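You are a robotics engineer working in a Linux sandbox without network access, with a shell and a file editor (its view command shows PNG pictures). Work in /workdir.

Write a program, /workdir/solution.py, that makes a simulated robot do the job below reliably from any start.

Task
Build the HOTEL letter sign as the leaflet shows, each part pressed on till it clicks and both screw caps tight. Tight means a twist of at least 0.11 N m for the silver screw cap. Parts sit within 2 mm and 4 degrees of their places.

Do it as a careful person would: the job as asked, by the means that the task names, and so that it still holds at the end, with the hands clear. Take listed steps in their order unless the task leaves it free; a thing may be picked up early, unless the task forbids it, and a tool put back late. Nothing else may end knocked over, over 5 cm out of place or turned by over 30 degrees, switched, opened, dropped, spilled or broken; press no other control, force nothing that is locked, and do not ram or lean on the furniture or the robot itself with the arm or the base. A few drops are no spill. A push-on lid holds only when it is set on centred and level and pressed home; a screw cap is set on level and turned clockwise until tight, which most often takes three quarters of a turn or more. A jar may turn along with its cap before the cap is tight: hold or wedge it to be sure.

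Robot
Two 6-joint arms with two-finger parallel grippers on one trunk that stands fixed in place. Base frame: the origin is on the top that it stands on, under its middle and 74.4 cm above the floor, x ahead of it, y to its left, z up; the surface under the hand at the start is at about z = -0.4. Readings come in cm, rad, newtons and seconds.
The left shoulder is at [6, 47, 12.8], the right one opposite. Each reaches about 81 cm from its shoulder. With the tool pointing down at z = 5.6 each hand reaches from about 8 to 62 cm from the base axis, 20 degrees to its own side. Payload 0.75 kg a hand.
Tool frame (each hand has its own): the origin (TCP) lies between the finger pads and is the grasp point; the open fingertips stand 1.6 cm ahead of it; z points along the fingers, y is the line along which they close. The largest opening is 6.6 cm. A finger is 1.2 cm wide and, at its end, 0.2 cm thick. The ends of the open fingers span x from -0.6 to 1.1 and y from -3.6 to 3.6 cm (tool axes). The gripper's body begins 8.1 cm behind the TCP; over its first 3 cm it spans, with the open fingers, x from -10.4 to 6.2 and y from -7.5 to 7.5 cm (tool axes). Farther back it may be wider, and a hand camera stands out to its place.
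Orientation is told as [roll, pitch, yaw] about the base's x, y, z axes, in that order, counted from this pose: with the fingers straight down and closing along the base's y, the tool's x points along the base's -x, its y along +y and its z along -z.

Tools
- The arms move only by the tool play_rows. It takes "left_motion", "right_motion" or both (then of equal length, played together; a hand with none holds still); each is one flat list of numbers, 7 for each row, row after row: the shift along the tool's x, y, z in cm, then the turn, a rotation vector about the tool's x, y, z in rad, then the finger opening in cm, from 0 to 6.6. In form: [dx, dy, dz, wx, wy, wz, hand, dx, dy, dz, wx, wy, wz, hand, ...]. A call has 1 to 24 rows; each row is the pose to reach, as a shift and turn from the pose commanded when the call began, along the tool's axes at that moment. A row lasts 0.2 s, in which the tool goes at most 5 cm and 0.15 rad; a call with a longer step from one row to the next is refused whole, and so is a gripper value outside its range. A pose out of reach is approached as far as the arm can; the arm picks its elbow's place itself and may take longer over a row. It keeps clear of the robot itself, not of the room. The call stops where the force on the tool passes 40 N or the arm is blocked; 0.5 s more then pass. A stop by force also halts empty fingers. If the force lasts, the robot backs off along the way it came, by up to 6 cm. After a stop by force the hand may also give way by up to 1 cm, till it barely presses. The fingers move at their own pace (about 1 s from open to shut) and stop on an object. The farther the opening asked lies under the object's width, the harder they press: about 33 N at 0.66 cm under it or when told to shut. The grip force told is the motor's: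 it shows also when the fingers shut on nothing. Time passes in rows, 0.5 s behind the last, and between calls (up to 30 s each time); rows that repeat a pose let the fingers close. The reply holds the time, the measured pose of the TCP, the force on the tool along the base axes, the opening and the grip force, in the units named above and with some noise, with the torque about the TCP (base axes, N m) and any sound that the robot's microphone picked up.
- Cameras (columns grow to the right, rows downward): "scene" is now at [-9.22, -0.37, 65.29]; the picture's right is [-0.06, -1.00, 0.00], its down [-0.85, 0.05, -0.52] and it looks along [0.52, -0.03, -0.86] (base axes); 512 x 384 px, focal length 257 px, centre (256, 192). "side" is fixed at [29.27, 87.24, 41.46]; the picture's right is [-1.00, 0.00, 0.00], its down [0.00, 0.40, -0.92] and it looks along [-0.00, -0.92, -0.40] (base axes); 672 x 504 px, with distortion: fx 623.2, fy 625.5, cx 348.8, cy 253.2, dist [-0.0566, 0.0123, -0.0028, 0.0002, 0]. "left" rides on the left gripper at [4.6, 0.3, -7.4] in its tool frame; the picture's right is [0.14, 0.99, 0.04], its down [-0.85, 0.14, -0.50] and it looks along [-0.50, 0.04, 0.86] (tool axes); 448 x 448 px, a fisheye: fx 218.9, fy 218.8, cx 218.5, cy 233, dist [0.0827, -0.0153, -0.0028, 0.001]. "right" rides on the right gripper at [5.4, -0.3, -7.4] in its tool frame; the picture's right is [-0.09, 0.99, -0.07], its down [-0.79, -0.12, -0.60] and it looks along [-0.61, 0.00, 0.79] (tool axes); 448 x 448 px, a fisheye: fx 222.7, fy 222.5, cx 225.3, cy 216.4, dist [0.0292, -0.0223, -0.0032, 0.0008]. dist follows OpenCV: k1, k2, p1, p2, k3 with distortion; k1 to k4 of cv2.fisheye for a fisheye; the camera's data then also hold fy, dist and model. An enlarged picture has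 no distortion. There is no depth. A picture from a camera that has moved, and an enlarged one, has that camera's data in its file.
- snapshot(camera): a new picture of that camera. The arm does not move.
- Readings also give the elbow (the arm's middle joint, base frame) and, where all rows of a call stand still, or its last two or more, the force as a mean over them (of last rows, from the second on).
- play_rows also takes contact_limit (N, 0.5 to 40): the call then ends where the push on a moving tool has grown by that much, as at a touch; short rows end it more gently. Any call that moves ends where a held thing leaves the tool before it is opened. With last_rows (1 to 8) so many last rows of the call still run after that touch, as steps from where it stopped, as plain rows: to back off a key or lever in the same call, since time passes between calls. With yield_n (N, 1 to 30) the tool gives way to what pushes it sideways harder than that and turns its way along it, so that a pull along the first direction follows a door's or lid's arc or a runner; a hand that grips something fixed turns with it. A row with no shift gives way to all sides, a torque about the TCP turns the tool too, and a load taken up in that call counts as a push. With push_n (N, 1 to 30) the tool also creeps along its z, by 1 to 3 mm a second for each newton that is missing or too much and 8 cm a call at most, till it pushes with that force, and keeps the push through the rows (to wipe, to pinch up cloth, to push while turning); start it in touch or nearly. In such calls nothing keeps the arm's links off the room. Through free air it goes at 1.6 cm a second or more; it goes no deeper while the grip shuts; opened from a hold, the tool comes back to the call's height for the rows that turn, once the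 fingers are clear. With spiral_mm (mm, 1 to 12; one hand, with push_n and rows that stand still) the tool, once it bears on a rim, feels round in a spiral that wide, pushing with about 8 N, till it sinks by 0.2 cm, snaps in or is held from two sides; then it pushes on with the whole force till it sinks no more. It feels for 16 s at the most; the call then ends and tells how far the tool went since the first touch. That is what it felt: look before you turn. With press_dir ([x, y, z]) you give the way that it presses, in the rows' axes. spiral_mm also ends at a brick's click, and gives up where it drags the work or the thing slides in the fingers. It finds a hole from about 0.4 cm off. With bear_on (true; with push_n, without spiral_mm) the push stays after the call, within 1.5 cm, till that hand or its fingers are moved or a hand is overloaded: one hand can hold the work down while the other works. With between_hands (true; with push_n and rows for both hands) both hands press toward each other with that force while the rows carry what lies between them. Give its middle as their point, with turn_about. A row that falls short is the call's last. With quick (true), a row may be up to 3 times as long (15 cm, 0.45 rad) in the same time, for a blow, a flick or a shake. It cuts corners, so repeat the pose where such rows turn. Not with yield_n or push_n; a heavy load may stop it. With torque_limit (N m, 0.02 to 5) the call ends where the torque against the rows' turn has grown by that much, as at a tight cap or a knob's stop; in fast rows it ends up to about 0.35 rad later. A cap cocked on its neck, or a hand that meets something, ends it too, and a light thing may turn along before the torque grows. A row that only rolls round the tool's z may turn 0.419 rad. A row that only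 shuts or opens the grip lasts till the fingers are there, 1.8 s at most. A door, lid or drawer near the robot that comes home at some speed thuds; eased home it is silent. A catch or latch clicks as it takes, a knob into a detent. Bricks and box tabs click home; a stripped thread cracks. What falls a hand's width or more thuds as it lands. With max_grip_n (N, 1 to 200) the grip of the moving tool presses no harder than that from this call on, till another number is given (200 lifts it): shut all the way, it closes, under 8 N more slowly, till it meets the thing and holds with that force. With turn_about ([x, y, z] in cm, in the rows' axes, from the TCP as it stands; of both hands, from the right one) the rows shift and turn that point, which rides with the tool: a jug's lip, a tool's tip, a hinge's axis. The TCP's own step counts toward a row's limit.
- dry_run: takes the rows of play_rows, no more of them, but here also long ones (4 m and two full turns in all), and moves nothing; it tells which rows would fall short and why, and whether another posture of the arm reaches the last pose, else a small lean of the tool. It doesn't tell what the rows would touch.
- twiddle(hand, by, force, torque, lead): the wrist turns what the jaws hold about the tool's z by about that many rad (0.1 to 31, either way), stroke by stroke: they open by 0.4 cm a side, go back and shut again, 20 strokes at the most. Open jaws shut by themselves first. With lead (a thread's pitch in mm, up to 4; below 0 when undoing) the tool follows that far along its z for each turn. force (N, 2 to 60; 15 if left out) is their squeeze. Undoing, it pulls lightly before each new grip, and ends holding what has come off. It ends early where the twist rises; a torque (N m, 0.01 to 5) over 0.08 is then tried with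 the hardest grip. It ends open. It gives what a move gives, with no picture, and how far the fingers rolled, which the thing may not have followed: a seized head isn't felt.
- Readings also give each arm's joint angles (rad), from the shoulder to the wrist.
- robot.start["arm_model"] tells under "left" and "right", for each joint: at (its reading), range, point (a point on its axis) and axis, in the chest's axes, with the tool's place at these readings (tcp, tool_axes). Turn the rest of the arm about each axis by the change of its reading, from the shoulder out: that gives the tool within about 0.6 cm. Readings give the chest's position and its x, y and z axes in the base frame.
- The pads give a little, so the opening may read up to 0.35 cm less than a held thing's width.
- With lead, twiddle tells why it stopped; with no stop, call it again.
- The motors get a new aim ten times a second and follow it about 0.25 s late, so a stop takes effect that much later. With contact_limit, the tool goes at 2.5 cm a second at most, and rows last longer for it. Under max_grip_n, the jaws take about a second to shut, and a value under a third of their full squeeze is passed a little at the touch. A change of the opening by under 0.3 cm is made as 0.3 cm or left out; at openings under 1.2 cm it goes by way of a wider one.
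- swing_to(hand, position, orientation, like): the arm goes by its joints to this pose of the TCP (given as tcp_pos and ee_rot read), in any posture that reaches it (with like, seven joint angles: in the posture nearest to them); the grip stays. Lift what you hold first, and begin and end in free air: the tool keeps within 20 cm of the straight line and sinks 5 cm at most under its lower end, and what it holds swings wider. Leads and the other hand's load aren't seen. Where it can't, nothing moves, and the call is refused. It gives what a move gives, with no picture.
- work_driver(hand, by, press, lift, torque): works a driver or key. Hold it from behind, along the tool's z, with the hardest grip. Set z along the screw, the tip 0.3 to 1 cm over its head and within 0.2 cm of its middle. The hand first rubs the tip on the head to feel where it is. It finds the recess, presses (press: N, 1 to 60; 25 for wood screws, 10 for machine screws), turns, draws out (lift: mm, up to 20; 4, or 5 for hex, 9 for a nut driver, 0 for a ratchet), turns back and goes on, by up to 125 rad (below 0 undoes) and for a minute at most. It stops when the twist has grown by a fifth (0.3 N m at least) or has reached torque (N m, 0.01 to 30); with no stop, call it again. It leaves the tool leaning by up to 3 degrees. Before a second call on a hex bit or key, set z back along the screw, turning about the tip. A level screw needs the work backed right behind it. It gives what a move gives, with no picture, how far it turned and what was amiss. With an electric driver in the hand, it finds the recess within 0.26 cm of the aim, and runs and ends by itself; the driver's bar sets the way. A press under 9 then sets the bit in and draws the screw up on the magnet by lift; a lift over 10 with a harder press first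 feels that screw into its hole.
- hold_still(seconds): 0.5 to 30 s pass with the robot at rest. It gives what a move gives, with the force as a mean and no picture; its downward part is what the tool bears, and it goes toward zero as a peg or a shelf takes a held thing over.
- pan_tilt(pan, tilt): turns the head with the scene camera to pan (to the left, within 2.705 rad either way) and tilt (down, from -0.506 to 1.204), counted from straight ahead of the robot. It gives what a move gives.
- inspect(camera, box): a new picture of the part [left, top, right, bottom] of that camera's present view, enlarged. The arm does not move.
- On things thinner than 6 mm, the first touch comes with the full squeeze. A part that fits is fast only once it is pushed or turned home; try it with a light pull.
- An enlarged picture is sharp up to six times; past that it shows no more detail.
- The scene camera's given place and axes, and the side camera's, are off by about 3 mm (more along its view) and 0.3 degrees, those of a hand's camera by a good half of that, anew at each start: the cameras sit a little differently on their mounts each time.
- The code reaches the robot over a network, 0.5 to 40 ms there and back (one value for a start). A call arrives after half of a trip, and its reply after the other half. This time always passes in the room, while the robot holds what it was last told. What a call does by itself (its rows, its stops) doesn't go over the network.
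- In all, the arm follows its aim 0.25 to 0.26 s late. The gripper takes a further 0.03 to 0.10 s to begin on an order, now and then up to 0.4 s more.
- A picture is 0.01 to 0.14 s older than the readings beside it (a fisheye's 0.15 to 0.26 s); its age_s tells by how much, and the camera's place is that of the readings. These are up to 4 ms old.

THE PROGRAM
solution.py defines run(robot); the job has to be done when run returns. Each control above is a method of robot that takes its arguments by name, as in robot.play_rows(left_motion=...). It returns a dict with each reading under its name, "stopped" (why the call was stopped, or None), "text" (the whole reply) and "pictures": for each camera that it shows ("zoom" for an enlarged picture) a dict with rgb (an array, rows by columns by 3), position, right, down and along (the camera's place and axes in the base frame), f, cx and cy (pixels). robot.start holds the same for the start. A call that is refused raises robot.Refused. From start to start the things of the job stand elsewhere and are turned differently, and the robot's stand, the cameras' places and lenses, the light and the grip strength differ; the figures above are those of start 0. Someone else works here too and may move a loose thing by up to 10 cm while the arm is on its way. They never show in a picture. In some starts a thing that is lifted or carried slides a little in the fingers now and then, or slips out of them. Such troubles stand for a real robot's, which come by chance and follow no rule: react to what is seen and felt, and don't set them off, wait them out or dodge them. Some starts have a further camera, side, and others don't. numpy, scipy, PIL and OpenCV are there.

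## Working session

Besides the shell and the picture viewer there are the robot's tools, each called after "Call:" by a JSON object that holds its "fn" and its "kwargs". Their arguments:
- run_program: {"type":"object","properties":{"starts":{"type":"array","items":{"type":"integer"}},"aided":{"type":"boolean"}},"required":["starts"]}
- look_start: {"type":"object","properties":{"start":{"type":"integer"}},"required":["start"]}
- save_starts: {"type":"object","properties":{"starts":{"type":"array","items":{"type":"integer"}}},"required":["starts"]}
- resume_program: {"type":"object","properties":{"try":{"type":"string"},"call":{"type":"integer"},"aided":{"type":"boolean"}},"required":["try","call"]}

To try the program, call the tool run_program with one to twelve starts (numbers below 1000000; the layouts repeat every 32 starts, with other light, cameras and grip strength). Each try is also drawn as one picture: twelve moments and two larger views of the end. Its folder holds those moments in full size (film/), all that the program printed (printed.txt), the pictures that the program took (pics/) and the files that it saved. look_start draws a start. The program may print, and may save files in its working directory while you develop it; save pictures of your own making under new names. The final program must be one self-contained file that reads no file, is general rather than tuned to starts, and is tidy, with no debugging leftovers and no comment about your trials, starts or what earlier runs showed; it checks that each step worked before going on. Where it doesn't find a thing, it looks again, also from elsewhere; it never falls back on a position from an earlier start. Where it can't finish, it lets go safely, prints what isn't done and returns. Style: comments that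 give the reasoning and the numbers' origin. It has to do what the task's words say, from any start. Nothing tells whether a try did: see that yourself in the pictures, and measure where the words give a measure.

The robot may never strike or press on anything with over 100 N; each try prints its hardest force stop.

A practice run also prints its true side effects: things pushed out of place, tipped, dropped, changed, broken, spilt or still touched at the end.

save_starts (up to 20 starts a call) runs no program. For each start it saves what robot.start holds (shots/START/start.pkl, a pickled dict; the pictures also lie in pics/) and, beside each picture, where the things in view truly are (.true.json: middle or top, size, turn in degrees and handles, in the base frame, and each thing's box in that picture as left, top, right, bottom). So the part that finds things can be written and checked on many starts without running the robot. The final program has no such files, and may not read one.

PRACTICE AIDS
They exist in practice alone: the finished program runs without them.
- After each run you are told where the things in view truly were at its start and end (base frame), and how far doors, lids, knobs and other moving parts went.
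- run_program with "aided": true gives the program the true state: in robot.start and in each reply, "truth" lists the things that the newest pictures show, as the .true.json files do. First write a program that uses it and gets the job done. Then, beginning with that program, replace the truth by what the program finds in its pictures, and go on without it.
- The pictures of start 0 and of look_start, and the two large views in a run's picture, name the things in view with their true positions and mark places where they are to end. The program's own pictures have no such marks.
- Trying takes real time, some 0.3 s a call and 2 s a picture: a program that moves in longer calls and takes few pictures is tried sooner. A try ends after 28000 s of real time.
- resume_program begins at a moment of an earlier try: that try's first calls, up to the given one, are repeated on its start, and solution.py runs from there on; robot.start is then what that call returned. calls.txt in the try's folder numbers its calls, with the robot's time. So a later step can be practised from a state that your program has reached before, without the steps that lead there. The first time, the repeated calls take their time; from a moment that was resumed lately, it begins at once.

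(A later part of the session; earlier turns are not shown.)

```bash
cd /workdir; wc -l src/*.py
```

```text
   146 src/a_geom.py
   302 src/b_shapes.py
   165 src/c_fit.py
   160 src/d_chain.py
   260 src/e_arm.py
   200 src/f_survey.py
   240 src/g_bench.py
   246 src/h_plan.py
   280 src/i_job.py
   199 src/j_run.py
  2198 total
```

```bash
cd /workdir && cat src/h_plan.py
```

```text
# --------------------------------------------------------------------------
# Planning grasps. A part that no single grasp brings to its seat, because it
# lies on its side or on the other arm's half, is set down and taken anew.
# --------------------------------------------------------------------------

SLACK = 0.8                                        # how much wider than the part the fingers open
REGRASP_COST = 2.5                                 # on the scale of Grasps.costs
EARLY_RELEASE = 0.35                               # a brick let go this far from upright rights itself


def seats_of(bench, kind, i):
    """Where the i-th part of a kind belongs: all poses that look alike."""
    s, base = SIZE, bench.plate
    if kind == "face":
        base = next(part for part in bench.seated if (part.kind, part.letter) == ("block", LETTERS[i]))
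    place = dict(module=(slot_x(i), s["row_y"], s["module_z"] / 2 - s["slot_z"]),
                 block=((i - 2) * s["pitch"], s["row_y"], s["block_z"] / 2),
                 face=(0, 0, (s["block_z"] + s["face_z"]) / 2),
                 bar=(0, s["groove_y"], s["bar_z"] / 2 - s["groove_z"]),
                 cap=((2 * i - 1) * s["stud_x"], s["stud_y"], s["cap_z"] / 2))[kind]
    ways = 8 if kind == "cap" else 1 if kind in ("block", "face") and LETTERS[i] in "TEL" else 2
    return [base.T @ flat(*np.multiply(place, bench.scale), np.pi * (2 * k / ways + (kind == "bar") / 2))
            for k in range(ways)]


def pinches(kind, letter):
    """Pairs of faces to grip: the middle's x and y, the direction between them, their distance."""
    s, (X, Y, Z) = SIZE, np.eye(3)
    if kind == "cap":
        return [(0, 0, x * X + y * Y, 2 * s["cap_r"]) for x, y in circle(0, 0, 1, 18)[:9]]
    if kind == "module":
        return ([(0, 0, Y, 2 * s["module_y"]), (0, 0, Z, s["module_z"])]
                + [(0, y, X, 2 * s["module_x"]) for y in (-1.1, 0, 1.1)])
    if kind == "bar":
        return [(0, y, way, width) for y in (-6.2, -2.2, 2.2, 6.2)
                for way, width in ((X, 2 * s["bar_x"]), (Z, s["bar_z"]))]
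    stem, beam, wide = s["stem"], s["beam"], 2 * s["letter_x"]
    x, y = (wide - stem) / 2, s["letter_y"] - beam / 2
    return dict(
        H=[(0, k, X, wide) for k in (-y, 0, y)] + [(j, k, X, stem) for j in (-x, x) for k in (-2.5, 2.5)]
        + [(0, 0, Y, beam)],
        O=[(0, k, X, wide) for k in (-1.6, 0, 1.6)] + [(j, 0, X, stem) for j in (-x, x)]
        + [(0, k, Y, beam) for k in (-y, y)],
        T=[(0, 0, X, stem), (0, -2.5, X, stem), (0, y, X, wide), (-2.2, y, Y, beam), (2.2, y, Y, beam)],
        E=[((s["e_beam"] - wide / 2) / 2, 0, X, s["e_beam"] + wide / 2), (0, y, X, wide), (0, -y, X, wide)]
        + [(0.7, k, Y, beam) for k in (-y, 0, y)],
        L=[(-x, -0.4, X, stem), (-x, 2.5, X, stem), (0, -y, X, wide), (0.7, -y, Y, beam)])[letter]


@functools.lru_cache(None)
class Grasps:
    """All ways to hold a shape: each pinch, from all round its closing axis, at two depths."""

    # How far the fingertips reach past the part's middle. They have to stay
    # some 3 mm above what the part lies on or sinks into.
    DEPTHS = dict(module=(-0.1, -0.28), block=(0.1, -0.45), face=(0.15, 0.0), bar=(0.05, -0.15),
                  cap=(0.1, -0.2))

    def __init__(self, shape, kind, letter, scale):
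        # A cap is to be turned, so it is held near the tool's axis.
        tip, rows = TIP - (0.1 * (kind == "cap"), 0, 0), []
        for x, y, way, width in pinches(kind, letter):
            middle, width = scale * np.array([x, y, 0]), scale * width
            ends, rest = hand_points(width + SLACK)
            first = -UP if way[2] == 0 else np.cross(way, (0, 1, 0))
            for angle, closing, (shallow, depth) in itertools.product(
                    np.radians(np.arange(0, 360, 10)), (way, -way), enumerate(self.DEPTHS[kind])):
                ahead = apply(pose(turn=angle * way), first)
                G = pose(middle + depth * ahead, np.c_[np.cross(closing, ahead), closing, ahead]) @ pose(-tip)
                room = shape.distance(apply(G, ends)).min()
                if room > 0.1 and shape.distance(apply(G, rest)).min() > 1:
                    out_of_view = apply(inv(G), shape.corners)[:, 0].max() > 8.5
                    rows.append((G, width, norm(middle), 0.3 * (shallow + out_of_view) + ramp(room, 0.3, 0.1),
                                 apply(G, ends), apply(G, rest)))
        self.kind = kind
        self.poses, self.widths, self.offsets, self.flaws, self.ends, self.rest = map(np.array, zip(*rows))

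    def costs(self, T, relief, arms, seating=False):
        """How awkward each arm and grasp is with the part at T; infinite if impossible."""
        tools = T @ self.poses
        lean = np.arccos(np.clip(-tools[:, 2, 2], -1, 1))
        costs, some = np.full((len(arms), len(tools)), np.inf), lean < 1.2
        for cost, arm in zip(costs, arms):
            cost[some] = arm.chain.strain(tools[some])
            for T in arm.shunned:
                cost += 1.5 * ramp(norm(((tools - T) * [6, 6, 6, 1]).reshape(-1, 16)), 8, 3)
        some = np.isfinite(costs).any(0)
        ends, rest = apply(T, self.ends[some]), apply(T, self.rest[some])
        blocked = (relief.headroom(ends, 0.125) < 0.2) | (relief.headroom(rest, 1.25) < 0.8)
        costs[:, some] += (np.where(blocked, np.inf, 0) + 0.6 * (relief.headroom(ends, 0.375) < 0.2)
                           + ramp(relief.headroom(rest, 2.5), 2.5, 0.5))
        if seating:
            # A leaning hand is pushed aside as it bears down; a part held off its middle tips.
            costs += 50 * lean ** 2 + 0.45 * self.offsets
            costs[:, (lean > 0.1) & (self.kind == "cap")] = np.inf
        return costs + self.flaws + 1.5 * lean ** 2 + 0.15 * self.offsets


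def stable_turns(shape):
    """The ways a shape can stand, each with its height as a multiple of its footing."""
    for side in SIDES:
        corners = apply(side, shape.corners)
        foot = corners[corners[:, 2] < corners[:, 2].min() + 0.01]
        footing = min(foot[:, :2].max(0).min(), -foot[:, :2].min(0).max())
        if -foot[0, 2] < 9 * footing:
            yield side, -foot[0, 2] / footing


def free_places(part, relief, level):
    """Poses on flat, free ground, mostly between the arms, with a cost for tall ones."""
    rng, places = np.random.default_rng(0), []
    ways = list(stable_turns(part.shape))
    for side, tallness in ways[:1] if tilt_of(part.T) < 0.7 else ways:
        half = abs(apply(side, part.shape.corners)).max(0)
        patch = np.mgrid[-1:1:12j, -1:1:12j, 0:1].reshape(3, -1).T * (half + 0.6)
        found = []
        for x, y, yaw in rng.uniform((8, -1, -np.pi), (50, 1, np.pi), (3000, 3)):
            T = flat(x, 10 * y + 25 * y ** 5, 0, yaw)
            heights = relief.under(apply(T, patch))
            if np.ptp(heights) < 0.05 and heights[0] < level + 1.5:
                found.append((raised(T, heights[0] + half[2]) @ side, 8 * ramp(tallness, 1.5, 3)))
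                if len(found) == (200 if tilt_of(part.T) < 0.7 else 70):
                    break
        places += found
    return places


Move = collections.namedtuple("Move", "part arm grasp width target last cost")


def opening_for(move, relief):
    """An opening that leaves the fingers as much room on their outside as on their inside."""
    slack = SLACK
    while slack < 1.8:
        ends = apply(move.grasp, hand_points(move.width + 2 * slack - 0.4)[0])
        if (move.part.shape.distance(ends).min() < 0.1
                or relief.headroom(apply(move.part.T, ends), 0.125) < 0.15):
            break
        slack += 0.2
    return min(move.width + slack, WIDEST)


def pressing_pose(arm, part, seat, scale):
    """The upright hand with its fingertips on top of a seated part: strain, pose, opening."""
    # The two tips press on either side of the part's middle, clear of a block's pegs.
    # Even on a module they are apart: pressed 2 mm off its middle, it tips and doesn't click.
    x = SIZE["letter_x"] - SIZE["stem"] / 2
    spots = dict(H=((-x, 0), (x, 0)), O=((-x, 0), (x, 0)), E=((-x, 0), (1.05, 0)), L=((-1.4, 1.9), (0.85, -2.85)))
    a, b = scale * np.array(spots.get(part.letter, ((-0.27, 0), (0.27, 0))))
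    top = seat @ flat(*(a + b) / 2, part.shape.half[2], np.arctan2(*(b - a)[::-1]))
    poses = np.array([top @ pose(turn=spun("z", yaw) @ DOWN) @ pose(-TIP) for yaw in (-np.pi / 2, np.pi / 2)])
    strain = arm.chain.strain(poses)
    return strain.min(), poses[strain.argmin()], norm(b - a)


def seating_costs(bench, arms, part, seats, relief):
    """For each seat pose, arm and grasp. The arm has to be able to press there, too."""
    grasps = Grasps(part.shape, part.kind, part.letter, bench.scale)
    strain = [[2 * pressing_pose(arm, part, seats[0], bench.scale)[0]] for arm in arms]
    return np.array([grasps.costs(T, relief, arms, True) for T in seats]) + strain


def direct_cost(bench, arms, part, seats):
    grasps, relief = Grasps(part.shape, part.kind, part.letter, bench.scale), bench.relief(part)
    return (grasps.costs(part.T, relief, arms) + seating_costs(bench, arms, part, seats, relief)).min()


def plan(bench, arms, part, seats, take=None):
    """The first move, if any, on a part's cheapest way to its seat or, with no seat, aside."""
    grasps, relief = Grasps(part.shape, part.kind, part.letter, bench.scale), bench.relief(part)
    take = grasps.costs(part.T, relief, arms) if take is None else take
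    if seats:
        targets, onward = list(seats), seating_costs(bench, arms, part, seats, relief)
    else:
        targets = [T for T, tall in free_places(part, relief, bench.level) if not tall
                   and bench.plate.distance(T[:3, 3]) > 4 and norm((T - part.T)[:3, 3]) > 8]
        # Chance has a say, so that a part doesn't go to and fro between two bad places.
        onward = np.reshape([grasps.costs(T, relief, arms) + np.random.rand() for T in targets],
                            (-1, *take.shape))
    if not targets:
        return []
    if seats and (take + onward).min() > REGRASP_COST:
        puts, retakes = [], []
        for T, extra in free_places(part, relief, bench.level):
            retake = grasps.costs(T, relief, arms)
            rolls = part.kind == "module" and abs(T[2, 2]) > 0.9 > abs(part.T[2, 2]) + 0.2
            for angle in (0, -EARLY_RELEASE, EARLY_RELEASE) if rolls else (0,):
                early = T @ pose(turn=(0, angle, 0))
                targets.append(raised(early, 0.25 * bool(angle) - relief.headroom(apply(early, part.shape.corners))))
                puts.append(grasps.costs(targets[-1], relief, arms) + 0.4 if angle else retake)
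                retakes.append(retake + extra + REGRASP_COST)
        finish = onward
        for _ in range(3 if puts else 0):
            rest = (np.array(retakes) + onward.min(0)).min((1, 2), keepdims=True)
            onward = np.vstack([finish, puts + rest])
    total = take + onward
    k, a, g = np.unravel_index(total.argmin(), total.shape)
    if np.isfinite(total[k, a, g]):
        return [Move(part, arms[a], grasps.poses[g], grasps.widths[g], targets[k], k < len(seats), total.min())]
    return []


def plan_hand_over(bench, arms, part, seats):
    """The two moves that roll a bar by a quarter turn: one hand passes it to the other,
    each leaning 45 degrees to its own side. One hand alone can't lean far enough."""
    grasps, relief = Grasps(part.shape, part.kind, part.letter, bench.scale), bench.relief(part)
    take, by_end, options = grasps.costs(part.T, relief, arms), grasps.offsets > 4, []
    for x, yaw, quarters in itertools.product((34, 42), (-np.pi / 2, np.pi / 2), range(4)):
        T = rolled(flat(x, 0, 0, yaw), quarters + 0.5)
        T = raised(T, 3 - relief.headroom(part.at(T).points(), 2.5))
        there = grasps.costs(T, relief, arms)
        there[np.outer((1, -1), (T @ grasps.poses)[:, 1, 2]) > -0.6] = np.inf
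        for a, arm in enumerate(arms):
            # One hand holds an end, if possible the first. The second doesn't come from underneath.
            first = take[a] + there[a] + 3 * ~by_end
            g = first.argmin()
            second = np.where((by_end != by_end[g]) & (grasps.poses[:, 2, 2] < 0.5), there, np.inf)
            second[a] = np.inf
            options.append((Move(part, arm, grasps.poses[g], grasps.widths[g], T, False,
                                 first[g] + second.min()), second))
    first, second = min(options, key=lambda option: option[0].cost)
    if not np.isfinite(first.cost):
        return []
    then = plan(bench, arms, part, seats, second) or plan(bench, arms, part, [], second)
    return then and [first, *then]


def next_moves(bench, arms, part, seats):
    """The moves up to the next letting go; none if there is no way."""
    if part.kind == "bar" and seats:
        # Its top and its bottom look alike: until a press has told, either may be the top.
        ways = [rolled(part.T, quarters) for quarters in ((0,) if part.tops[0] else (0, 2))]
        for part.T in sorted(ways, key=tilt_of):
            moves = (plan if tilt_of(part.T) < np.pi / 4 else plan_hand_over)(bench, arms, part, seats)
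            if moves:
                break
    else:
        moves = plan(bench, arms, part, seats)
    # A part that is hemmed in is moved aside, or else one of its neighbours.
    gaps = {other: part.distance(other.points()).min() for other in bench.loose}
    for other in sorted(gaps, key=gaps.get):
        if not moves and gaps[other] < 4:
            moves = plan(bench, arms, other, [])
    return moves
```

```bash
cd /workdir && cat src/i_job.py
```

```text
# --------------------------------------------------------------------------
# Handling the parts
# --------------------------------------------------------------------------

# How far above its seat a part first touches: the depth of the slot or the
# groove, the height of the module, the pegs or the stud.
ENTRY = dict(module=SIZE["slot_z"], block=SIZE["module_z"] - SIZE["slot_z"], face=SIZE["peg_z"],
             bar=SIZE["groove_z"], cap=SIZE["stud_z"])
TIGHT = 0.11                                       # N m, as the task gives it


class Fitter:
    """Takes, carries, inserts and fastens parts. One arm works while the other rests."""

    def __init__(self, robot, arms, bench):
        self.robot, self.arms, self.bench, self.arm = robot, arms, bench, None

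    def use(self, arm):
        """Puts the working arm to rest and takes another, or none."""
        if self.arm and self.arm is not arm:
            self.arm.travel(self.arm.rest, self.bench.relief(), opening=WIDEST)
            self.arm.stops = 0
        self.arm = arm

    def calibrate(self, arm):
        """Looks at the sign from several poses, first from a height that no error can bridge."""
        self.use(arm)
        bench, shoulder, mounted = self.bench, arm.chain.shoulder, False
        side = np.sign(shoulder[1])
        way = (bench.plate.T[:3, 3] + (0, 15 * side, 0) - shoulder) * [1, 1, 0]
        x, y, _ = shoulder + unit(way) * np.clip(norm(way), 32, 48)
        for dx, height, yaw, lean in ((0, 20, 0, 0), (4, 15, -0.9, 0.1), (9, 11, 0.7, -0.2)):
            turn = spun("y", lean) @ spun("z", yaw * side) @ DOWN
            arm.go([pose((x + dx, y, bench.level + height), turn)], WIDEST, 4.0)
            mounted = mounted or arm.find_mount()
            arm.look(bench.things())
        arm.calibrated = True

    def look_at(self, part):
        return self.arm.look(self.bench.things(part) + [self.bench.mat], [part])

    def take(self, move):
        """Picks a part up, unless a closer look calls for another plan."""
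        self.use(move.arm)
        arm, bench, part = move.arm, self.bench, move.part
        # The first look is from above, whatever the grasp: a grazing view misjudges distance.
        axis = np.cross((part.T @ move.grasp)[:3, 2], -UP)
        upright = np.r_[0, 0, 0, unit(axis) * max(0, np.arcsin(norm(axis)) - 0.35)]
        arm.travel(backed(moved(part.T, upright) @ move.grasp, 4.5), bench.relief(), opening=WIDEST)
        found, score = bench.find_again(self.look_at(part), part)
        if score < least_score(part.kind) - 0.05:
            bench.refute(part)
            raise Mishap("the part isn't where it was")
        change = gap(part.T, found.T)
        part.T, part.tops = found.T, found.tops
        if norm(change[:3]) > 0.5 or norm(change[3:]) > 0.2:
            return False
        if upright.any():
            arm.go([backed(part.T @ move.grasp, 4.5)])
        self.close_on(move, spread((0.12, 0.12, 0.03), (0.005, 0.005, 0.03)))
        return True

    def close_on(self, move, covariance):
        """Takes a last look from 2 cm, goes down and shuts the fingers."""
        arm, part = move.arm, move.part
        opening = opening_for(move, self.bench.relief(part))
        for _ in range(3):
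            arm.settle(backed(part.T @ move.grasp, 2), 0.25, 2, opening)
            fit = fit_body(self.look_at(part), part, self.bench.things(part), covariance)
            if fit.score < least_score(part.kind) - 0.2:
                raise Mishap("the part has just been moved")
            part.T = fit.T
            if arm.settle(part.T @ move.grasp, 0.13, 3, give_up=0.6) < 0.35:
                break
        else:
            raise Mishap("the fingers don't get round the part")
        arm.play([arm.aim], 0)
        # The pads give by about 1 mm.
        if abs(arm.width + 0.1 - move.width) > 0.25:
            raise Mishap("the fingers didn't get the part")
        # Closing has centred and aligned it.
        slide = gap(inv(move.grasp), inv(arm.T) @ part.T) * [1, 0, 1, 0, 1, 0]
        arm.held, arm.hold, arm.grip = part, moved(inv(move.grasp), slide), arm.width
        part.seat = None

    def hand_over(self, place, move):
        """Holds the part out, for the other hand to take."""
        giver, bench = self.arm, self.bench
        self.carry(place)
        self.check_hold()
        self.arm = move.arm
        self.arm.travel(backed(move.part.T @ move.grasp, 6), bench.relief(), opening=move.width + SLACK)
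        self.look_at(move.part)
        self.close_on(move, spread((0.2, 0.2, 0.03), 0.02, self.arm.T))
        giver.release(6)
        giver.travel(giver.rest, bench.relief(), opening=WIDEST)

    def carry(self, T):
        """Brings the held part to a pose."""
        arm = self.arm
        load = [apply(arm.hold, arm.held.shape.points[::4])]
        arm.travel(T @ inv(arm.hold), self.bench.relief(arm.held), load)

    def check_hold(self):
        """Looks where the hand is, and how the part sits in it."""
        arm, bench, part = self.arm, self.bench, self.arm.held
        if arm.width < arm.grip - 0.5:
            raise Mishap("the part has slipped out")
        part.T = arm.T @ arm.hold
        near_sign = bench.plate.distance(part.T[:3, 3]) < 7
        view = arm.look(bench.sign() if near_sign else bench.things(part) + [bench.mat], bench.loose)
        view.T = inv(arm.T) @ arm.calibration.poses(arm.q)[1]
        # Between the fingers it can slide along the tool's x and z, and turn about y. The
        # depth of the narrow bar and caps shows only to 3 mm, worse than the grasp gave it.
        depth = 0.02 if part.kind in ("bar", "cap") else 0.15
        fit = fit_body(view, part.at(arm.hold), [], spread((0.15, 0.05, depth), (0.03, 0.05, 0.02)))
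        if fit.score < 0.85:
            slid = fit_body(view, part.at(arm.hold), [], spread((0.45, 0.05, 0.45), (0.03, 0.15, 0.02)))
            fit = slid if slid.score > fit.score + 0.1 else fit
        if fit.score < 0.4:
            raise Mishap("the part doesn't sit in the fingers as it should")
        arm.hold, part.T = fit.T, arm.T @ fit.T

    def set_down(self, T):
        """Lets the held part go at a pose just below it."""
        arm, part = self.arm, self.arm.held
        if norm(gap(T, levelled(T))) > 0.1:
            # It is to tip upright by itself; the next look tells whether it has.
            arm.settle(T @ inv(arm.hold), 0.12, 3)
            part.tops = np.array([0.2, 0, 0, 0])
        else:
            arm.settle(raised(T, 0.3) @ inv(arm.hold), 0.3, 1)
            arm.lower(0.3, 0)
        part.T = levelled(arm.T @ arm.hold)
        part.T = raised(part.T, -self.bench.relief(part).headroom(part.points()))
        arm.release()

    def put_away(self):
        """Sets the held part down on one of the nearest free places that the hand can get to."""
        arm, part = self.arm, self.arm.held
        part.T, relief = arm.T @ arm.hold, self.bench.relief(part)
        places = np.array([T for T, _ in free_places(part, relief, self.bench.level)])
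        tools = places @ inv(arm.hold)
        room = relief.headroom(apply(tools, np.vstack(hand_points(arm.grip + SLACK))), 1.25)
        cost = (arm.chain.strain(tools) + 100 * ramp(room, 0.1, -0.1) + 5 * tools[:, 2, 2]
                + 0.05 * norm(places[:, :3, 3] - part.T[:3, 3]) + np.random.rand(len(places)))
        self.carry(raised(places[cost.argmin()], 2))
        self.set_down(places[cost.argmin()])

    def insert(self, seat):
        """Sets the held part on its seat so that it sinks in. The play is only 0.3 mm."""
        arm, part = self.arm, self.arm.held
        entry = ENTRY[part.kind] * self.bench.scale
        rim = raised(seat, entry)
        if part.kind == "bar":
            # Too long to drop in all at once, it is tilted to dip in with one corner.
            along, front = seat[:3, 1] * np.sign(apply(inv(arm.hold), TIP)[1]), -self.bench.plate.T[:3, 1]
            rim = moved(rim, np.r_[0.2 * UP - 0.6 * along - 0.3 * front,
                                   np.cross(UP, 0.02 * along + 0.13 * front)])
        self.carry(raised(rim, 2))
        self.check_hold()
        # Each try pushes the part a little up between the fingers, so it seems to sink less.
        # A cap has to sink further, or it would tip off the stud.
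        for sunk in (0.3,) * 3 if part.kind == "cap" else (0.2, 0.15, 0.1, 0.05):
            arm.settle(raised(rim, 0.45) @ inv(arm.hold), 0.2, 2)
            self.check_hold()
            arm.settle(arm.above(rim @ inv(arm.hold), 0.15), 0.1, 3)
            arm.lower(arm.offset_from(seat)[2] - entry + 0.3, 2)
            if part.kind == "bar":
                inside = self.slide_into_corner(seat, front, along)
            else:
                # On the rim, it is stirred until it drops in. Not so a block:
                # 3 N sideways lever the module under it out of its slot.
                if part.kind == "cap" or arm.offset_from(seat)[2] > entry - 0.22 and part.kind != "block":
                    arm.stir()
                inside = arm.offset_from(seat)[2] < entry - sunk and norm(arm.offset_from(seat)[:2]) < 0.3
            if inside or self.robot.clicks:
                return
        raise Mishap("the part doesn't go in")

    def slide_into_corner(self, seat, front, along):
        """Slides the bar's low corner to the groove's front wall and along it to the end,
        where the rest can drop in. Tells whether both walls have stopped it."""
        arm = self.arm
        arm.slide(np.linspace(0.2 * front, 1.6 * front, 8) + 0.2 * ROUND[:8])
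        for _ in range(10):
            before = arm.offset_from(seat)
            if abs(before @ front) > 0.4 or before @ along > 0.8:
                break
            arm.slide(np.linspace(0.1 * along, 0.4 * along, 5) + 0.25 * (ROUND[1:6] - ROUND[0]))
            # Friction alone reads up to 6 N; 12 N would shift the mat.
            if -arm.force @ along > 8 and (arm.offset_from(seat) - before) @ along < 0.12:
                arm.play([arm.aim_for(arm.q)])
                arm.lower(0.3, 2)
                return True
        return False

    def seen_in_seat(self, part):
        """The pose in which the hand camera sees an inserted part; None if it isn't in its seat."""
        view = self.arm.look(self.bench.sign(part), self.bench.loose + [part])
        fit = fit_body(view, part, self.bench.sign(part), spread((0.1, 0.1, 0.2), 0.03))
        off = part.at(fit.T).points() - part.points()
        if fit.score > 0.68 and norm(off[:, :2]).max() < 0.35 and abs(off[:, 2].mean()) < ENTRY[part.kind] - 0.1:
            return fit.T
        return None

    def stands_out(self, part):
        """How far an inserted part is above its seat."""
        T = self.seen_in_seat(part)
        if T is None:
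            part.doubts += 1
            raise Mishap("the part isn't in its seat")
        return (T - part.T)[2, 3]

    def go_above(self, part):
        """Brings the fingertips of the hand that is better placed over a seated part."""
        scale = self.bench.scale
        self.use(min(self.arms, key=lambda arm: pressing_pose(arm, part, part.T, scale)[0]
                     + (arm is not self.arm)))
        _, tool, opening = pressing_pose(self.arm, part, part.T, scale)
        self.arm.travel(raised(tool, 2.6), self.bench.relief(), opening=opening)
        return tool

    def press_home(self, part, clicks):
        """Presses on an inserted part with the fingertips, harder and harder until it clicks.
        Tells how far above its seat the fingertips found it in the end.

        Pressing from the grip would do worse: the fingers slide from about 22 N
        on, and they twist the part, which levers out the one beneath.
        """
        tool = self.go_above(part)
        arm, high = self.arm, max(self.stands_out(part), 0.15)  # the catch bears 1.5 mm before home
        arm.settle(arm.above(raised(tool, high), 0.35), 0.2, 3)
        arm.lower(high + 0.2, 3)
        aim, force = arm.aim_for(arm.q), 3
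        part.doubts += 1
        # Catches take up to 25 N, friction in the joints some more; at 40 N the robot stops.
        for goal in (18, 24, 29, 33, 36, 39, 42):
            if self.robot.clicks < clicks and norm(arm.force) < 33 and high > -0.5:
                arm.push(-np.outer(np.r_[np.linspace(force, goal, 4)[1:], goal], UP), aim)
                force, high = goal, (arm.T - tool)[2, 3]
        arm.push(-np.outer(np.linspace(force, 0, 4)[1:], UP), aim)
        arm.go([raised(tool, 2.6)])
        return high

    def screw_on(self, cap):
        """Turns a cap clockwise, stroke by stroke, until it is tight. The stops hold the plate."""
        if not (self.arm and self.arm.held):
            self.go_above(cap)
        arm, twists = self.arm, []

        def hand(roll, tool=cap.T @ pose(turn=DOWN) @ pose((0.1, 0, 0) - TIP)):
            """That pose of the tool, turned about the stud until the wrist has this roll."""
            return cap.T @ flat(0, 0, 0, arm.calibration.angles(tool)[5] - roll) @ inv(cap.T) @ tool

        def tight():
            # While the cap runs free, the reading is the wrist's own friction, 0.1 N m at
            # most, with a noise of 0.03. A weak grip slips on the cap at little over TIGHT.
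            net = np.array(twists) - min(0.1, np.median(twists or 0))
            return net[-2:].sum() / 2 > TIGHT + 0.07 or net[-8:].sum() / 8 > TIGHT

        # The thread has nearly four turns, a stroke 0.8 of one.
        for _ in range(8):
            if not arm.held:
                arm.go([raised(hand(roll), 1.5) for roll in (arm.q[5], 0, -2.6)], 2 * cap.shape.half[0] + SLACK)
                self.stands_out(cap)
                cap.doubts = 0
                arm.settle(hand(-2.6), 0.1, 3)
                arm.play([arm.aim], 0)
            roll, tool = arm.q[5], raised(arm.T, -0.1)
            while roll < 2.4 and not tight():
                roll += 0.42
                arm.go([hand(roll, tool)])
                twists.append(arm.torque[2])
            arm.release(1.5)
            if tight():
                break
        return tight() and self.stands_out(cap) < 0.35
```

```bash
cd /workdir && cat src/j_run.py
```

```text
# --------------------------------------------------------------------------
# The job
# --------------------------------------------------------------------------

# The leaflet's steps after the first (the plate lies in its stops): which parts, and how many.
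STEPS = dict(module=5, block=5, face=5, bar=1, cap=2)


class Job:
    """Decides what to do next from what is known, so it can go on after any mishap."""

    def __init__(self, robot):
        self.robot = Listener(robot)
        self.arms = [Arm(self.robot, "left"), Arm(self.robot, "right")]
        self.bench = self.camera = self.fitter = None

    def open_seats(self):
        done = [(part.kind, part.seat) for part in self.bench.seated if part.fast] if self.bench else []
        return [(kind, i) for kind in STEPS for i in range(STEPS[kind]) if (kind, i) not in done]

    def begin(self):
        """Clears the view, and finds the plate and the parts."""
        for arm in self.arms:
            arm.swing(arm.chain.angles(arm.rest))
        for pan, tilt in ((0, 1.0), (0.2, 0.9), (-0.2, 1.1)):
            self.robot.pan_tilt(pan=pan, tilt=tilt)
            view = panorama(self.robot)
            plate = find_plate(view)
            if plate:
                self.bench, self.camera = Bench(view, *plate), view.T
                self.bench.search(view)
                self.fitter = Fitter(self.robot, self.arms, self.bench)
                return
        raise Mishap("the plate is nowhere to be seen")

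    def survey(self):
        self.fitter.use(None)
        view = panorama(self.robot)
        view.T = self.camera
        self.bench.review(view)
        self.bench.search(view)

    def look_around(self):
        """Looks for missing parts again, and then with the hand cameras from all over the bench."""
        bench = self.bench
        self.survey()
        for arm, (x, y) in itertools.product(self.arms, ((15, 12), (38, 10), (42, 32), (24, 40))):
            if bench.missing():
                self.fitter.use(arm)
                spot = (x, y * np.sign(arm.chain.shoulder[1]), bench.level + 14)
                arm.travel(pose(spot, DOWN), bench.relief(), opening=WIDEST)
                bench.search(arm.look(bench.things() + [bench.mat]))
        if bench.missing():
            bench.refuted.clear()
            raise Mishap("a part is nowhere to be seen")

    def recover(self):
        """Sets down what is held, draws the arms in and looks over the bench anew."""
        fitter = self.fitter
        if not fitter:
            return
        if fitter.arm:
            fitter.arm.shunned.append(fitter.arm.T)
        # What has come loose is what the hand was nearest to.
        snapped = [part for part in self.bench.seated if part.fast and part.kind != "cap"]
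        snapped.sort(key=lambda part: min(part.distance(apply(arm.T, TIP)) for arm in self.arms))
        for part in snapped[:self.robot.pops]:
            part.fast, part.was_fast, part.doubts = False, True, 0
        self.robot.pops = 0
        for arm in sorted(self.arms, key=lambda arm: arm.held is not None):
            if arm.held or norm((arm.T - arm.rest)[:3, 3]) > 5:
                fitter.arm = arm
                if arm.stops > 2:
                    # Its own way out is barred again and again, so the robot is to find one.
                    arm.stops = 0
                    arm.swing(arm.chain.angles(arm.rest))
                if arm.held in self.bench.loose and arm.width > 0.5:
                    arm.go([raised(arm.T, 2)])
                    arm.swing(arm.q)
                    fitter.put_away()
                else:
                    arm.release()
                    arm.swing(arm.q)
                fitter.use(None)
        self.survey()

    def choose(self):
        """The next part and its seat, from the pairing that needs the fewest regrasps."""
        bench, kind = self.bench, self.open_seats()[0][0]
        numbers = [i for other, i in self.open_seats() if other == kind]
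        parts = [part for part in bench.loose if part.kind == kind]
        costs = np.full((len(parts), len(numbers)), 100.0)
        for (j, part), (k, i) in itertools.product(enumerate(parts), enumerate(numbers)):
            if part.letter in ("", LETTERS[i]):
                costs[j, k] = min(4, direct_cost(bench, self.arms, part, seats_of(bench, kind, i)))
        j, k = min(zip(*linear_sum_assignment(costs)), key=lambda pair: costs[pair])
        return parts[j], numbers[k]

    def move(self, part, number=None):
        """Brings a part one move nearer to the seat with that number or, with none, out of the way."""
        bench, fitter = self.bench, self.fitter
        moves = next_moves(bench, self.arms, part, [] if number is None else seats_of(bench, part.kind, number))
        if not moves:
            bench.refute(part)
            raise Mishap("there is no way to grasp the " + part.kind)
        if not fitter.take(moves[0]):
            return
        move = moves[-1]
        if len(moves) > 1:
            fitter.hand_over(moves[0].target, move)
        if move.last:
            self.robot.clicks = 0
            fitter.insert(move.target)
            part.T, part.seat, part.was_fast, part.doubts = move.target, number, False, 0
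            bench.loose.remove(part)
            bench.seated.append(part)
            if part.kind != "cap":
                move.arm.release()
        else:
            fitter.carry(raised(move.target, 2))
            fitter.check_hold()
            fitter.set_down(move.target)

    def fasten(self, parts):
        """Makes the last of these seated parts fast; any others lie under it."""
        robot, fitter, part = self.robot, self.fitter, parts[-1]
        home = robot.clicks >= len(parts) and part.kind != "cap"
        if not home and (part.doubts >= 2 or robot.clicks < len(parts) - 1):
            self.bench.unseat(part)
            raise Mishap("the part has to come out again")
        if part.kind == "cap":
            home = fitter.screw_on(part)
        elif not home:
            height = fitter.press_home(part, len(parts))
            home = robot.clicks >= len(parts)
            if not home and part.doubts >= 2 and abs(height) < 0.15:
                if part.kind == "bar":
                    # Twice down to the groove's floor with no click: it is upside down.
                    part.T, part.tops = rolled(part.T, 2), np.array([1, -1, -1, -1])
                    return self.bench.unseat(part)
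                home = part.was_fast and fitter.stands_out(part) < 0.07
            seen = fitter.seen_in_seat(part) if home and part.kind == "block" else None
            if seen is not None:
                # A block may sit a degree askew, which is more than its face's play.
                part.T = moved(part.T, gap(part.T, seen) * [1, 1, 0, 0, 0, 1])
        if home:
            robot.clicks = 0
            for part in parts:
                part.fast = True
            for arm in self.arms:
                arm.shunned.clear()

    def advance(self):
        """Does the next thing that the first open step needs."""
        bench = self.bench
        if not bench:
            return self.begin()
        for arm in self.arms:
            if not arm.calibrated:
                self.fitter.calibrate(arm)
        unfastened = [part for part in bench.seated if not part.fast]
        unfastened = [part for part in unfastened if part.kind != "cap"] or unfastened
        if unfastened:
            part, number = unfastened[-1], unfastened[-1].seat
        elif any(part.kind == self.open_seats()[0][0] for part in bench.loose):
            part, number = self.choose()
        else:
            return self.look_around()
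        in_place = part.at(seats_of(bench, part.kind, number)[0])
        for other in bench.loose:
            if other is not part and in_place.distance(other.points()).min() < (0.5 if unfastened else 1):
                return self.move(other)
        return self.fasten(unfastened) if unfastened else self.move(part, number)


def run(robot):
    job, trouble = Job(robot), False
    # A part takes two to five actions; after 25 with no part gained, the job is given up.
    actions = collections.Counter()
    while max(actions.values(), default=0) < 30:
        still_open = len(job.open_seats())
        actions[still_open] += 1
        try:
            if trouble:
                job.recover()
                trouble = False
            if still_open and actions[still_open] <= 25:
                job.advance()
            else:
                if job.fitter:
                    job.fitter.use(None)
                break
        except Mishap as mishap:
            print("Trying anew:", mishap)
            trouble = True
    todo = [f"{kind} {i + 1}" for kind, i in job.open_seats()]
    print("Not done: " + ", ".join(todo) if todo else "The sign is built.")
```

```bash
cd /workdir && cat src/g_bench.py
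```

```text
# --------------------------------------------------------------------------
# What is known about the bench
# --------------------------------------------------------------------------

KINDS = ("bar", "block", "face", "module", "cap")  # in the order of search: least mistakable first
KIT = ([("bar", "")] + [(kind, letter) for kind in ("block", "face") for letter in LETTERS]
       + [("module", "")] * 5 + [("cap", "")] * 2)


def rolled(T, quarters):
    """A module's or bar's pose, turned about its long axis."""
    return T @ pose(turn=(0, quarters * np.pi / 2, 0))


def grey_patches(view, grey):
    """Places on the bench that look grey or white, and their colours."""
    points = Relief.points(0)[120:560:12, 120:1000:12]
    colours = view.sample(view.project(points))
    plain = tints(colours, grey)["block"] > 0.99
    return points[plain], colours[plain]


class Bench:
    """The plate, its surroundings, and the loose and the seated parts."""

    def __init__(self, view, plate, scale):
        self.scale, self.shapes = scale, kit_shapes(scale)
        self.plate = Body(self.shapes["plate", ""], plate, "plate")
        self.mat = Body(self.shapes["mat", ""], plate, "mat")
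        self.room = surroundings(plate, scale)
        self.loose, self.seated, self.refuted = [], [], []
        self.level = plate[2, 3] - SIZE["plate_z"] * scale
        self.grey = np.median(view.sample(view.project(np.linspace((9, -30, 0), (9, 30, 0), 60))), 0)
        self.patches, self.colours = grey_patches(view, self.grey)
        self.floor = Relief(-9, [self.mat] + self.room).heights
        self.cluttered = 0
        survey = self.search(view, KINDS[:3])
        pixels = survey.above.project(Relief.points(self.level))
        self.cluttered = survey.above.sample(pixels, survey.clutter())

    def sign(self, but=None):
        return [body for body in [self.plate] + self.seated if body is not but]

    def things(self, but=None):
        return self.sign(but) + [part for part in self.loose if part is not but]

    def relief(self, but=None):
        """What a hand has to clear. Other people's things are taken to be 4 cm high."""
        return Relief(self.floor + 4 * self.cluttered, self.things(but))

    def grey_in(self, view):
        """The table's grey as a view would show it: each camera has its own colour cast."""
        pixels = view.project(self.patches)
        pairs = np.array([view.sample(pixels), self.colours]) + 10
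        new, old = pairs[:, view.shows(pixels) & (abs(pairs - 160) < 95).all((0, 2))]
        gain = np.median(unit(new / old), 0) if len(new) > 10 else np.ones(3)
        return (self.grey + 10) * gain / gain[1] - 10

    def missing(self):
        keys = list(KIT)
        for part in self.loose + self.seated:
            keys.remove((part.kind, part.letter))
        return keys

    def review(self, view):
        """Checks in a new panorama where everything is, and forgets what isn't there."""
        fit = fit_body(view, self.plate, self.things(self.plate), spread((0.3, 0.3, 0.01), (1e-4, 1e-4, 0.01)))
        if fit.score > 0.7:
            for body in self.sign()[::-1]:
                body.T = fit.T @ inv(self.plate.T) @ body.T
        found = [self.find_again(view, part) for part in self.loose]
        self.loose = apart([pair for pair in found if pair[1] > least_score(pair[0].kind)], 0)

    def unseat(self, part):
        self.seated.remove(part)
        self.loose.append(part)

    def find_again(self, view, part):
        """Like identify. A part left at its seat is more likely stuck in it than lying on it."""
        others = self.things(part)
        ground = Relief(self.floor, others)
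        found, score = self.identify(view, part, others, ground)
        if part.seat is not None or score < least_score(part.kind) + 0.1:
            propped, better = self.identify(view, part, others, None)
            if better > score + (0.1 if part.seat is None else -0.05):
                # If a loose part seems to reach into the ground, it is nearer than it seems.
                sunk = ground.under(propped.points()).min() - propped.points()[:, 2].min()
                sight = (propped.T - view.T)[:3, 3] / (propped.T - view.T)[2, 3]
                return propped.at(pose(sight * max(sunk, 0) * (part.seat is None)) @ propped.T), better
        return found, score

    def search(self, view, kinds=KINDS):
        """Looks for the missing parts: lying as usual, then on other faces. Only then
        does it take doubtful finds, and last of all parts that are propped up."""
        survey = Survey(view, self.mat, self.level, self.grey_in(view))
        found = collections.defaultdict(list)
        survey.rule_out(self.loose + self.room, self.sign() + [self.mat])
        survey.free &= Relief(self.cluttered, []).under(survey.floor) == 0
        for way, kind in itertools.product(("usual", "other", "doubtful", "propped"), kinds):
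            least = least_score(kind) + 0.12 * (way in ("usual", "other"))
            while True:
                for key in dict.fromkeys(self.missing()):
                    if key[0] == kind and way != "doubtful":
                        found[kind] += self.try_guesses(survey, key, way)
                # An L is most of a T or an E, so a spot goes to the letter that fits best.
                known = len(self.loose)
                for part, score in sorted(found[kind], key=lambda pair: -pair[1]):
                    if (kind, part.letter) in self.missing():
                        self.loose += apart([(part, score)], least, self.loose)
                if len(self.loose) == known:
                    break
                survey.rule_out(self.loose[known:])
        return survey

    def try_guesses(self, survey, key, way):
        """Fits a part at the survey's guesses until it has enough sure finds. Gives (part, score) pairs."""
        part, others, found = Body(self.shapes[key], None, *key), self.things(), []
        ground = None if way == "propped" else Relief(self.floor, others)
        tries = dict(module=100, cap=30).get(part.kind, 8) if ground else 8
        for T in survey.guesses(part, way != "other")[:tries]:
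            # Twice not there for the hand camera: something else looks like the part.
            if sum(other == key and norm(T[:3, 3] - spot) < 1.5 for other, spot in self.refuted) < 2:
                guess, score = self.identify(survey.view, part.at(T), others, ground)
                if part.letter and way == "usual" and 0.45 < score < 0.78:
                    guess, score = self.find_again(survey.view, guess)  # a mere corner may be on the mat
                # Odd poses have to fit better, and so do finds on top of other parts' edges.
                perched = guess.points()[:, 2].min() > self.plate.T[2, 3] + 0.5
                found.append((guess, score - 0.1 * (way != "usual") - 0.1 * perched))
            if len(apart(found, 0.8, self.loose)) == self.missing().count(key) and part.letter not in ("T", "L"):
                break
        return found

    def refute(self, part):
        self.loose.remove(part)
        self.refuted.append(((part.kind, part.letter), part.T[:3, 3]))

    def identify(self, view, part, others, ground):
        """Fits a part near where it is thought to lie, on the ground if one is given, and
        settles which way up it is. Gives the part as found and a score from 0 to 1."""
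        def fitted(T):
            if ground:
                return fit_resting(view, part.at(T), others, ground)
            # Propped up, its ends may be 5 mm off in any direction.
            levers = norm(part.shape.half * (1 - np.eye(3)))
            return fit_body(view, part.at(T), others, spread(0.25, np.minimum(0.25, 0.5 / levers), T))

        fit, tops = fitted(part.T), part.tops
        if part.kind == "bar":
            other = fitted(rolled(fit.T, 1))
            if other.score > fit.score + 0.05 * tops[0]:
                fit, tops = other, np.zeros(4)
        if part.kind == "module":
            tops = seen_leds(view, part.at(fit.T), others, self.scale)
            # Unless seen otherwise, the LEDs are not underneath: that way it would rock.
            quarters = np.argmax(tops - [0.7 * (rolled(fit.T, k)[2, 2] < -0.7) for k in range(4)])
            if quarters:
                fit, tops = fitted(rolled(fit.T, quarters)), np.roll(tops, -quarters)
        part = part.at(fit.T)
        part.tops = tops
        core = apply(part.T, part.shape.core)
        pixels = view.project(core[~hidden(view.T[:3, 3], core, others)])
        tint = tints(view.sample(pixels[view.shows(pixels)]), self.grey_in(view))[part.kind]
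        # From close by, edges tell more than colours do: the hand's shade is lit by the mat.
        coloured = max(ramp(tint.sum() / (len(tint) + 1), 0.2, 0.6), 0.8 * (norm((part.T - view.T)[:3, 3]) < 18))
        # Any bundle of long lines fits most of a module's edges, but not its ends.
        return part, fit.score * coloured * ramp(fit.count, 5, 20) * ramp(fit.worst, 0.15, 0.5)


def least_score(kind):
    """Parts score over 0.8 and chance under 0.65, but a cap mirrors the ground and shows faintly."""
    return 0.55 if kind == "cap" else 0.68


def apart(found, least, known=()):
    """Of (part, score) pairs, the good parts that overlap no known or better one, best first."""
    parts = []
    for part, score in sorted(found, key=lambda pair: -pair[1]):
        points = np.vstack([part.points(), apply(part.T, part.shape.core)])
        if score > least and all(other.distance(points).min() > -0.2 for other in [*known, *parts]):
            parts.append(part)
    return parts


def seen_leds(view, module, others, scale):
    """Updates what is known of a module's faces. The LEDs are yellower than what is on
    either side of them: by 11 % at least even under glare, still by 5 % seen edge on."""
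    eye, tops = view.T[:3, 3], module.tops.copy()
    spots = scale * np.array([(x, side * SIZE["led_y"] + y, SIZE["module_z"] / 2 + 0.06)
                              for side in (-1, 1) for y in (-0.6, -0.12, 0.12, 0.6)
                              for x in (-0.15, 0, 0.15)])
    for k in range(4):
        T = rolled(module.T, k)
        points = apply(T, spots)
        pixels = view.project(points)
        clear = (view.shows(pixels) & ~hidden(eye, points, others)).reshape(2, -1).all(1)
        r, g, b = np.log(view.sample(pixels).reshape(2, 4, 3, 3).mean(2) + 10).T
        if clear.any():
            yellow = ([-0.5, 0.5, 0.5, -0.5] @ ((r + g) / 2 - b))[clear].min()
            facing = T[:3, 2] @ unit(eye - points.mean(0))
            if yellow > 0.035 + 0.025 * max(facing, 0):
                tops[k] += ramp(facing, -0.12, 0.2) * (1 - tops[k])
            else:
                tops[k] -= ramp(facing, 0, 0.3) * (1 + tops[k])
    return tops


def fit_resting(view, body, others, ground, shift=0.25, turn=0.07):
    """Fits a part that lies on something, level or tipped over an edge.

    A picture tells distance poorly, so the part is slid along the line of
    sight until it touches the ground.
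    """
    def outline(T):
        # Shrunk a little, so that what merely stands beside it doesn't count.
        arms = body.shape.points[::2] @ T[:3, :3].T
        return arms - 0.2 * unit(arms * [1, 1, 0])

    def grounded(T):
        ways = np.arange(-3, 6, 0.02)[:, None] * (T - view.T)[:3, 3] / (T - view.T)[2, 3]
        points = T[:3, 3] + outline(T) + ways[:, None]
        return pose(ways[((ground.under(points) > points[..., 2]).sum(1) <= 1).argmax()]) @ T

    T = grounded(levelled(body.T))
    arms = outline(T)
    heights = ground.under(T[:3, 3] + arms)
    fit = fit_body(view, body.at(T), others, spread((shift, shift, 0.01), (0.003, 0.003, turn)))
    if np.ptp(heights) > 0.2:
        # It takes the slope that lets its centre of mass lie lowest; that is near its middle.
        slopes = np.mgrid[-0.6:0.61:0.03, -0.6:0.61:0.03].reshape(2, -1).T
        middle = (heights - arms[:, 2] - slopes @ arms[:, :2].T).max(1)
        for a, b in {tuple(slopes[np.argmin(middle + slopes @ arm[:2] * 0.3)]) for arm in arms[::9]}:
            if np.hypot(a, b) > 0.05:
                tipped = fit_body(view, body.at(grounded(moved(T, np.r_[0, 0, 0, b, -a, 0]))), others,
                                  spread((shift, shift, 0.01), (0.05, 0.05, turn)))
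                tipped.score -= 0.02
                fit = max(fit, tipped, key=lambda f: f.score)
    fit.T = grounded(fit.T)
    return fit
```

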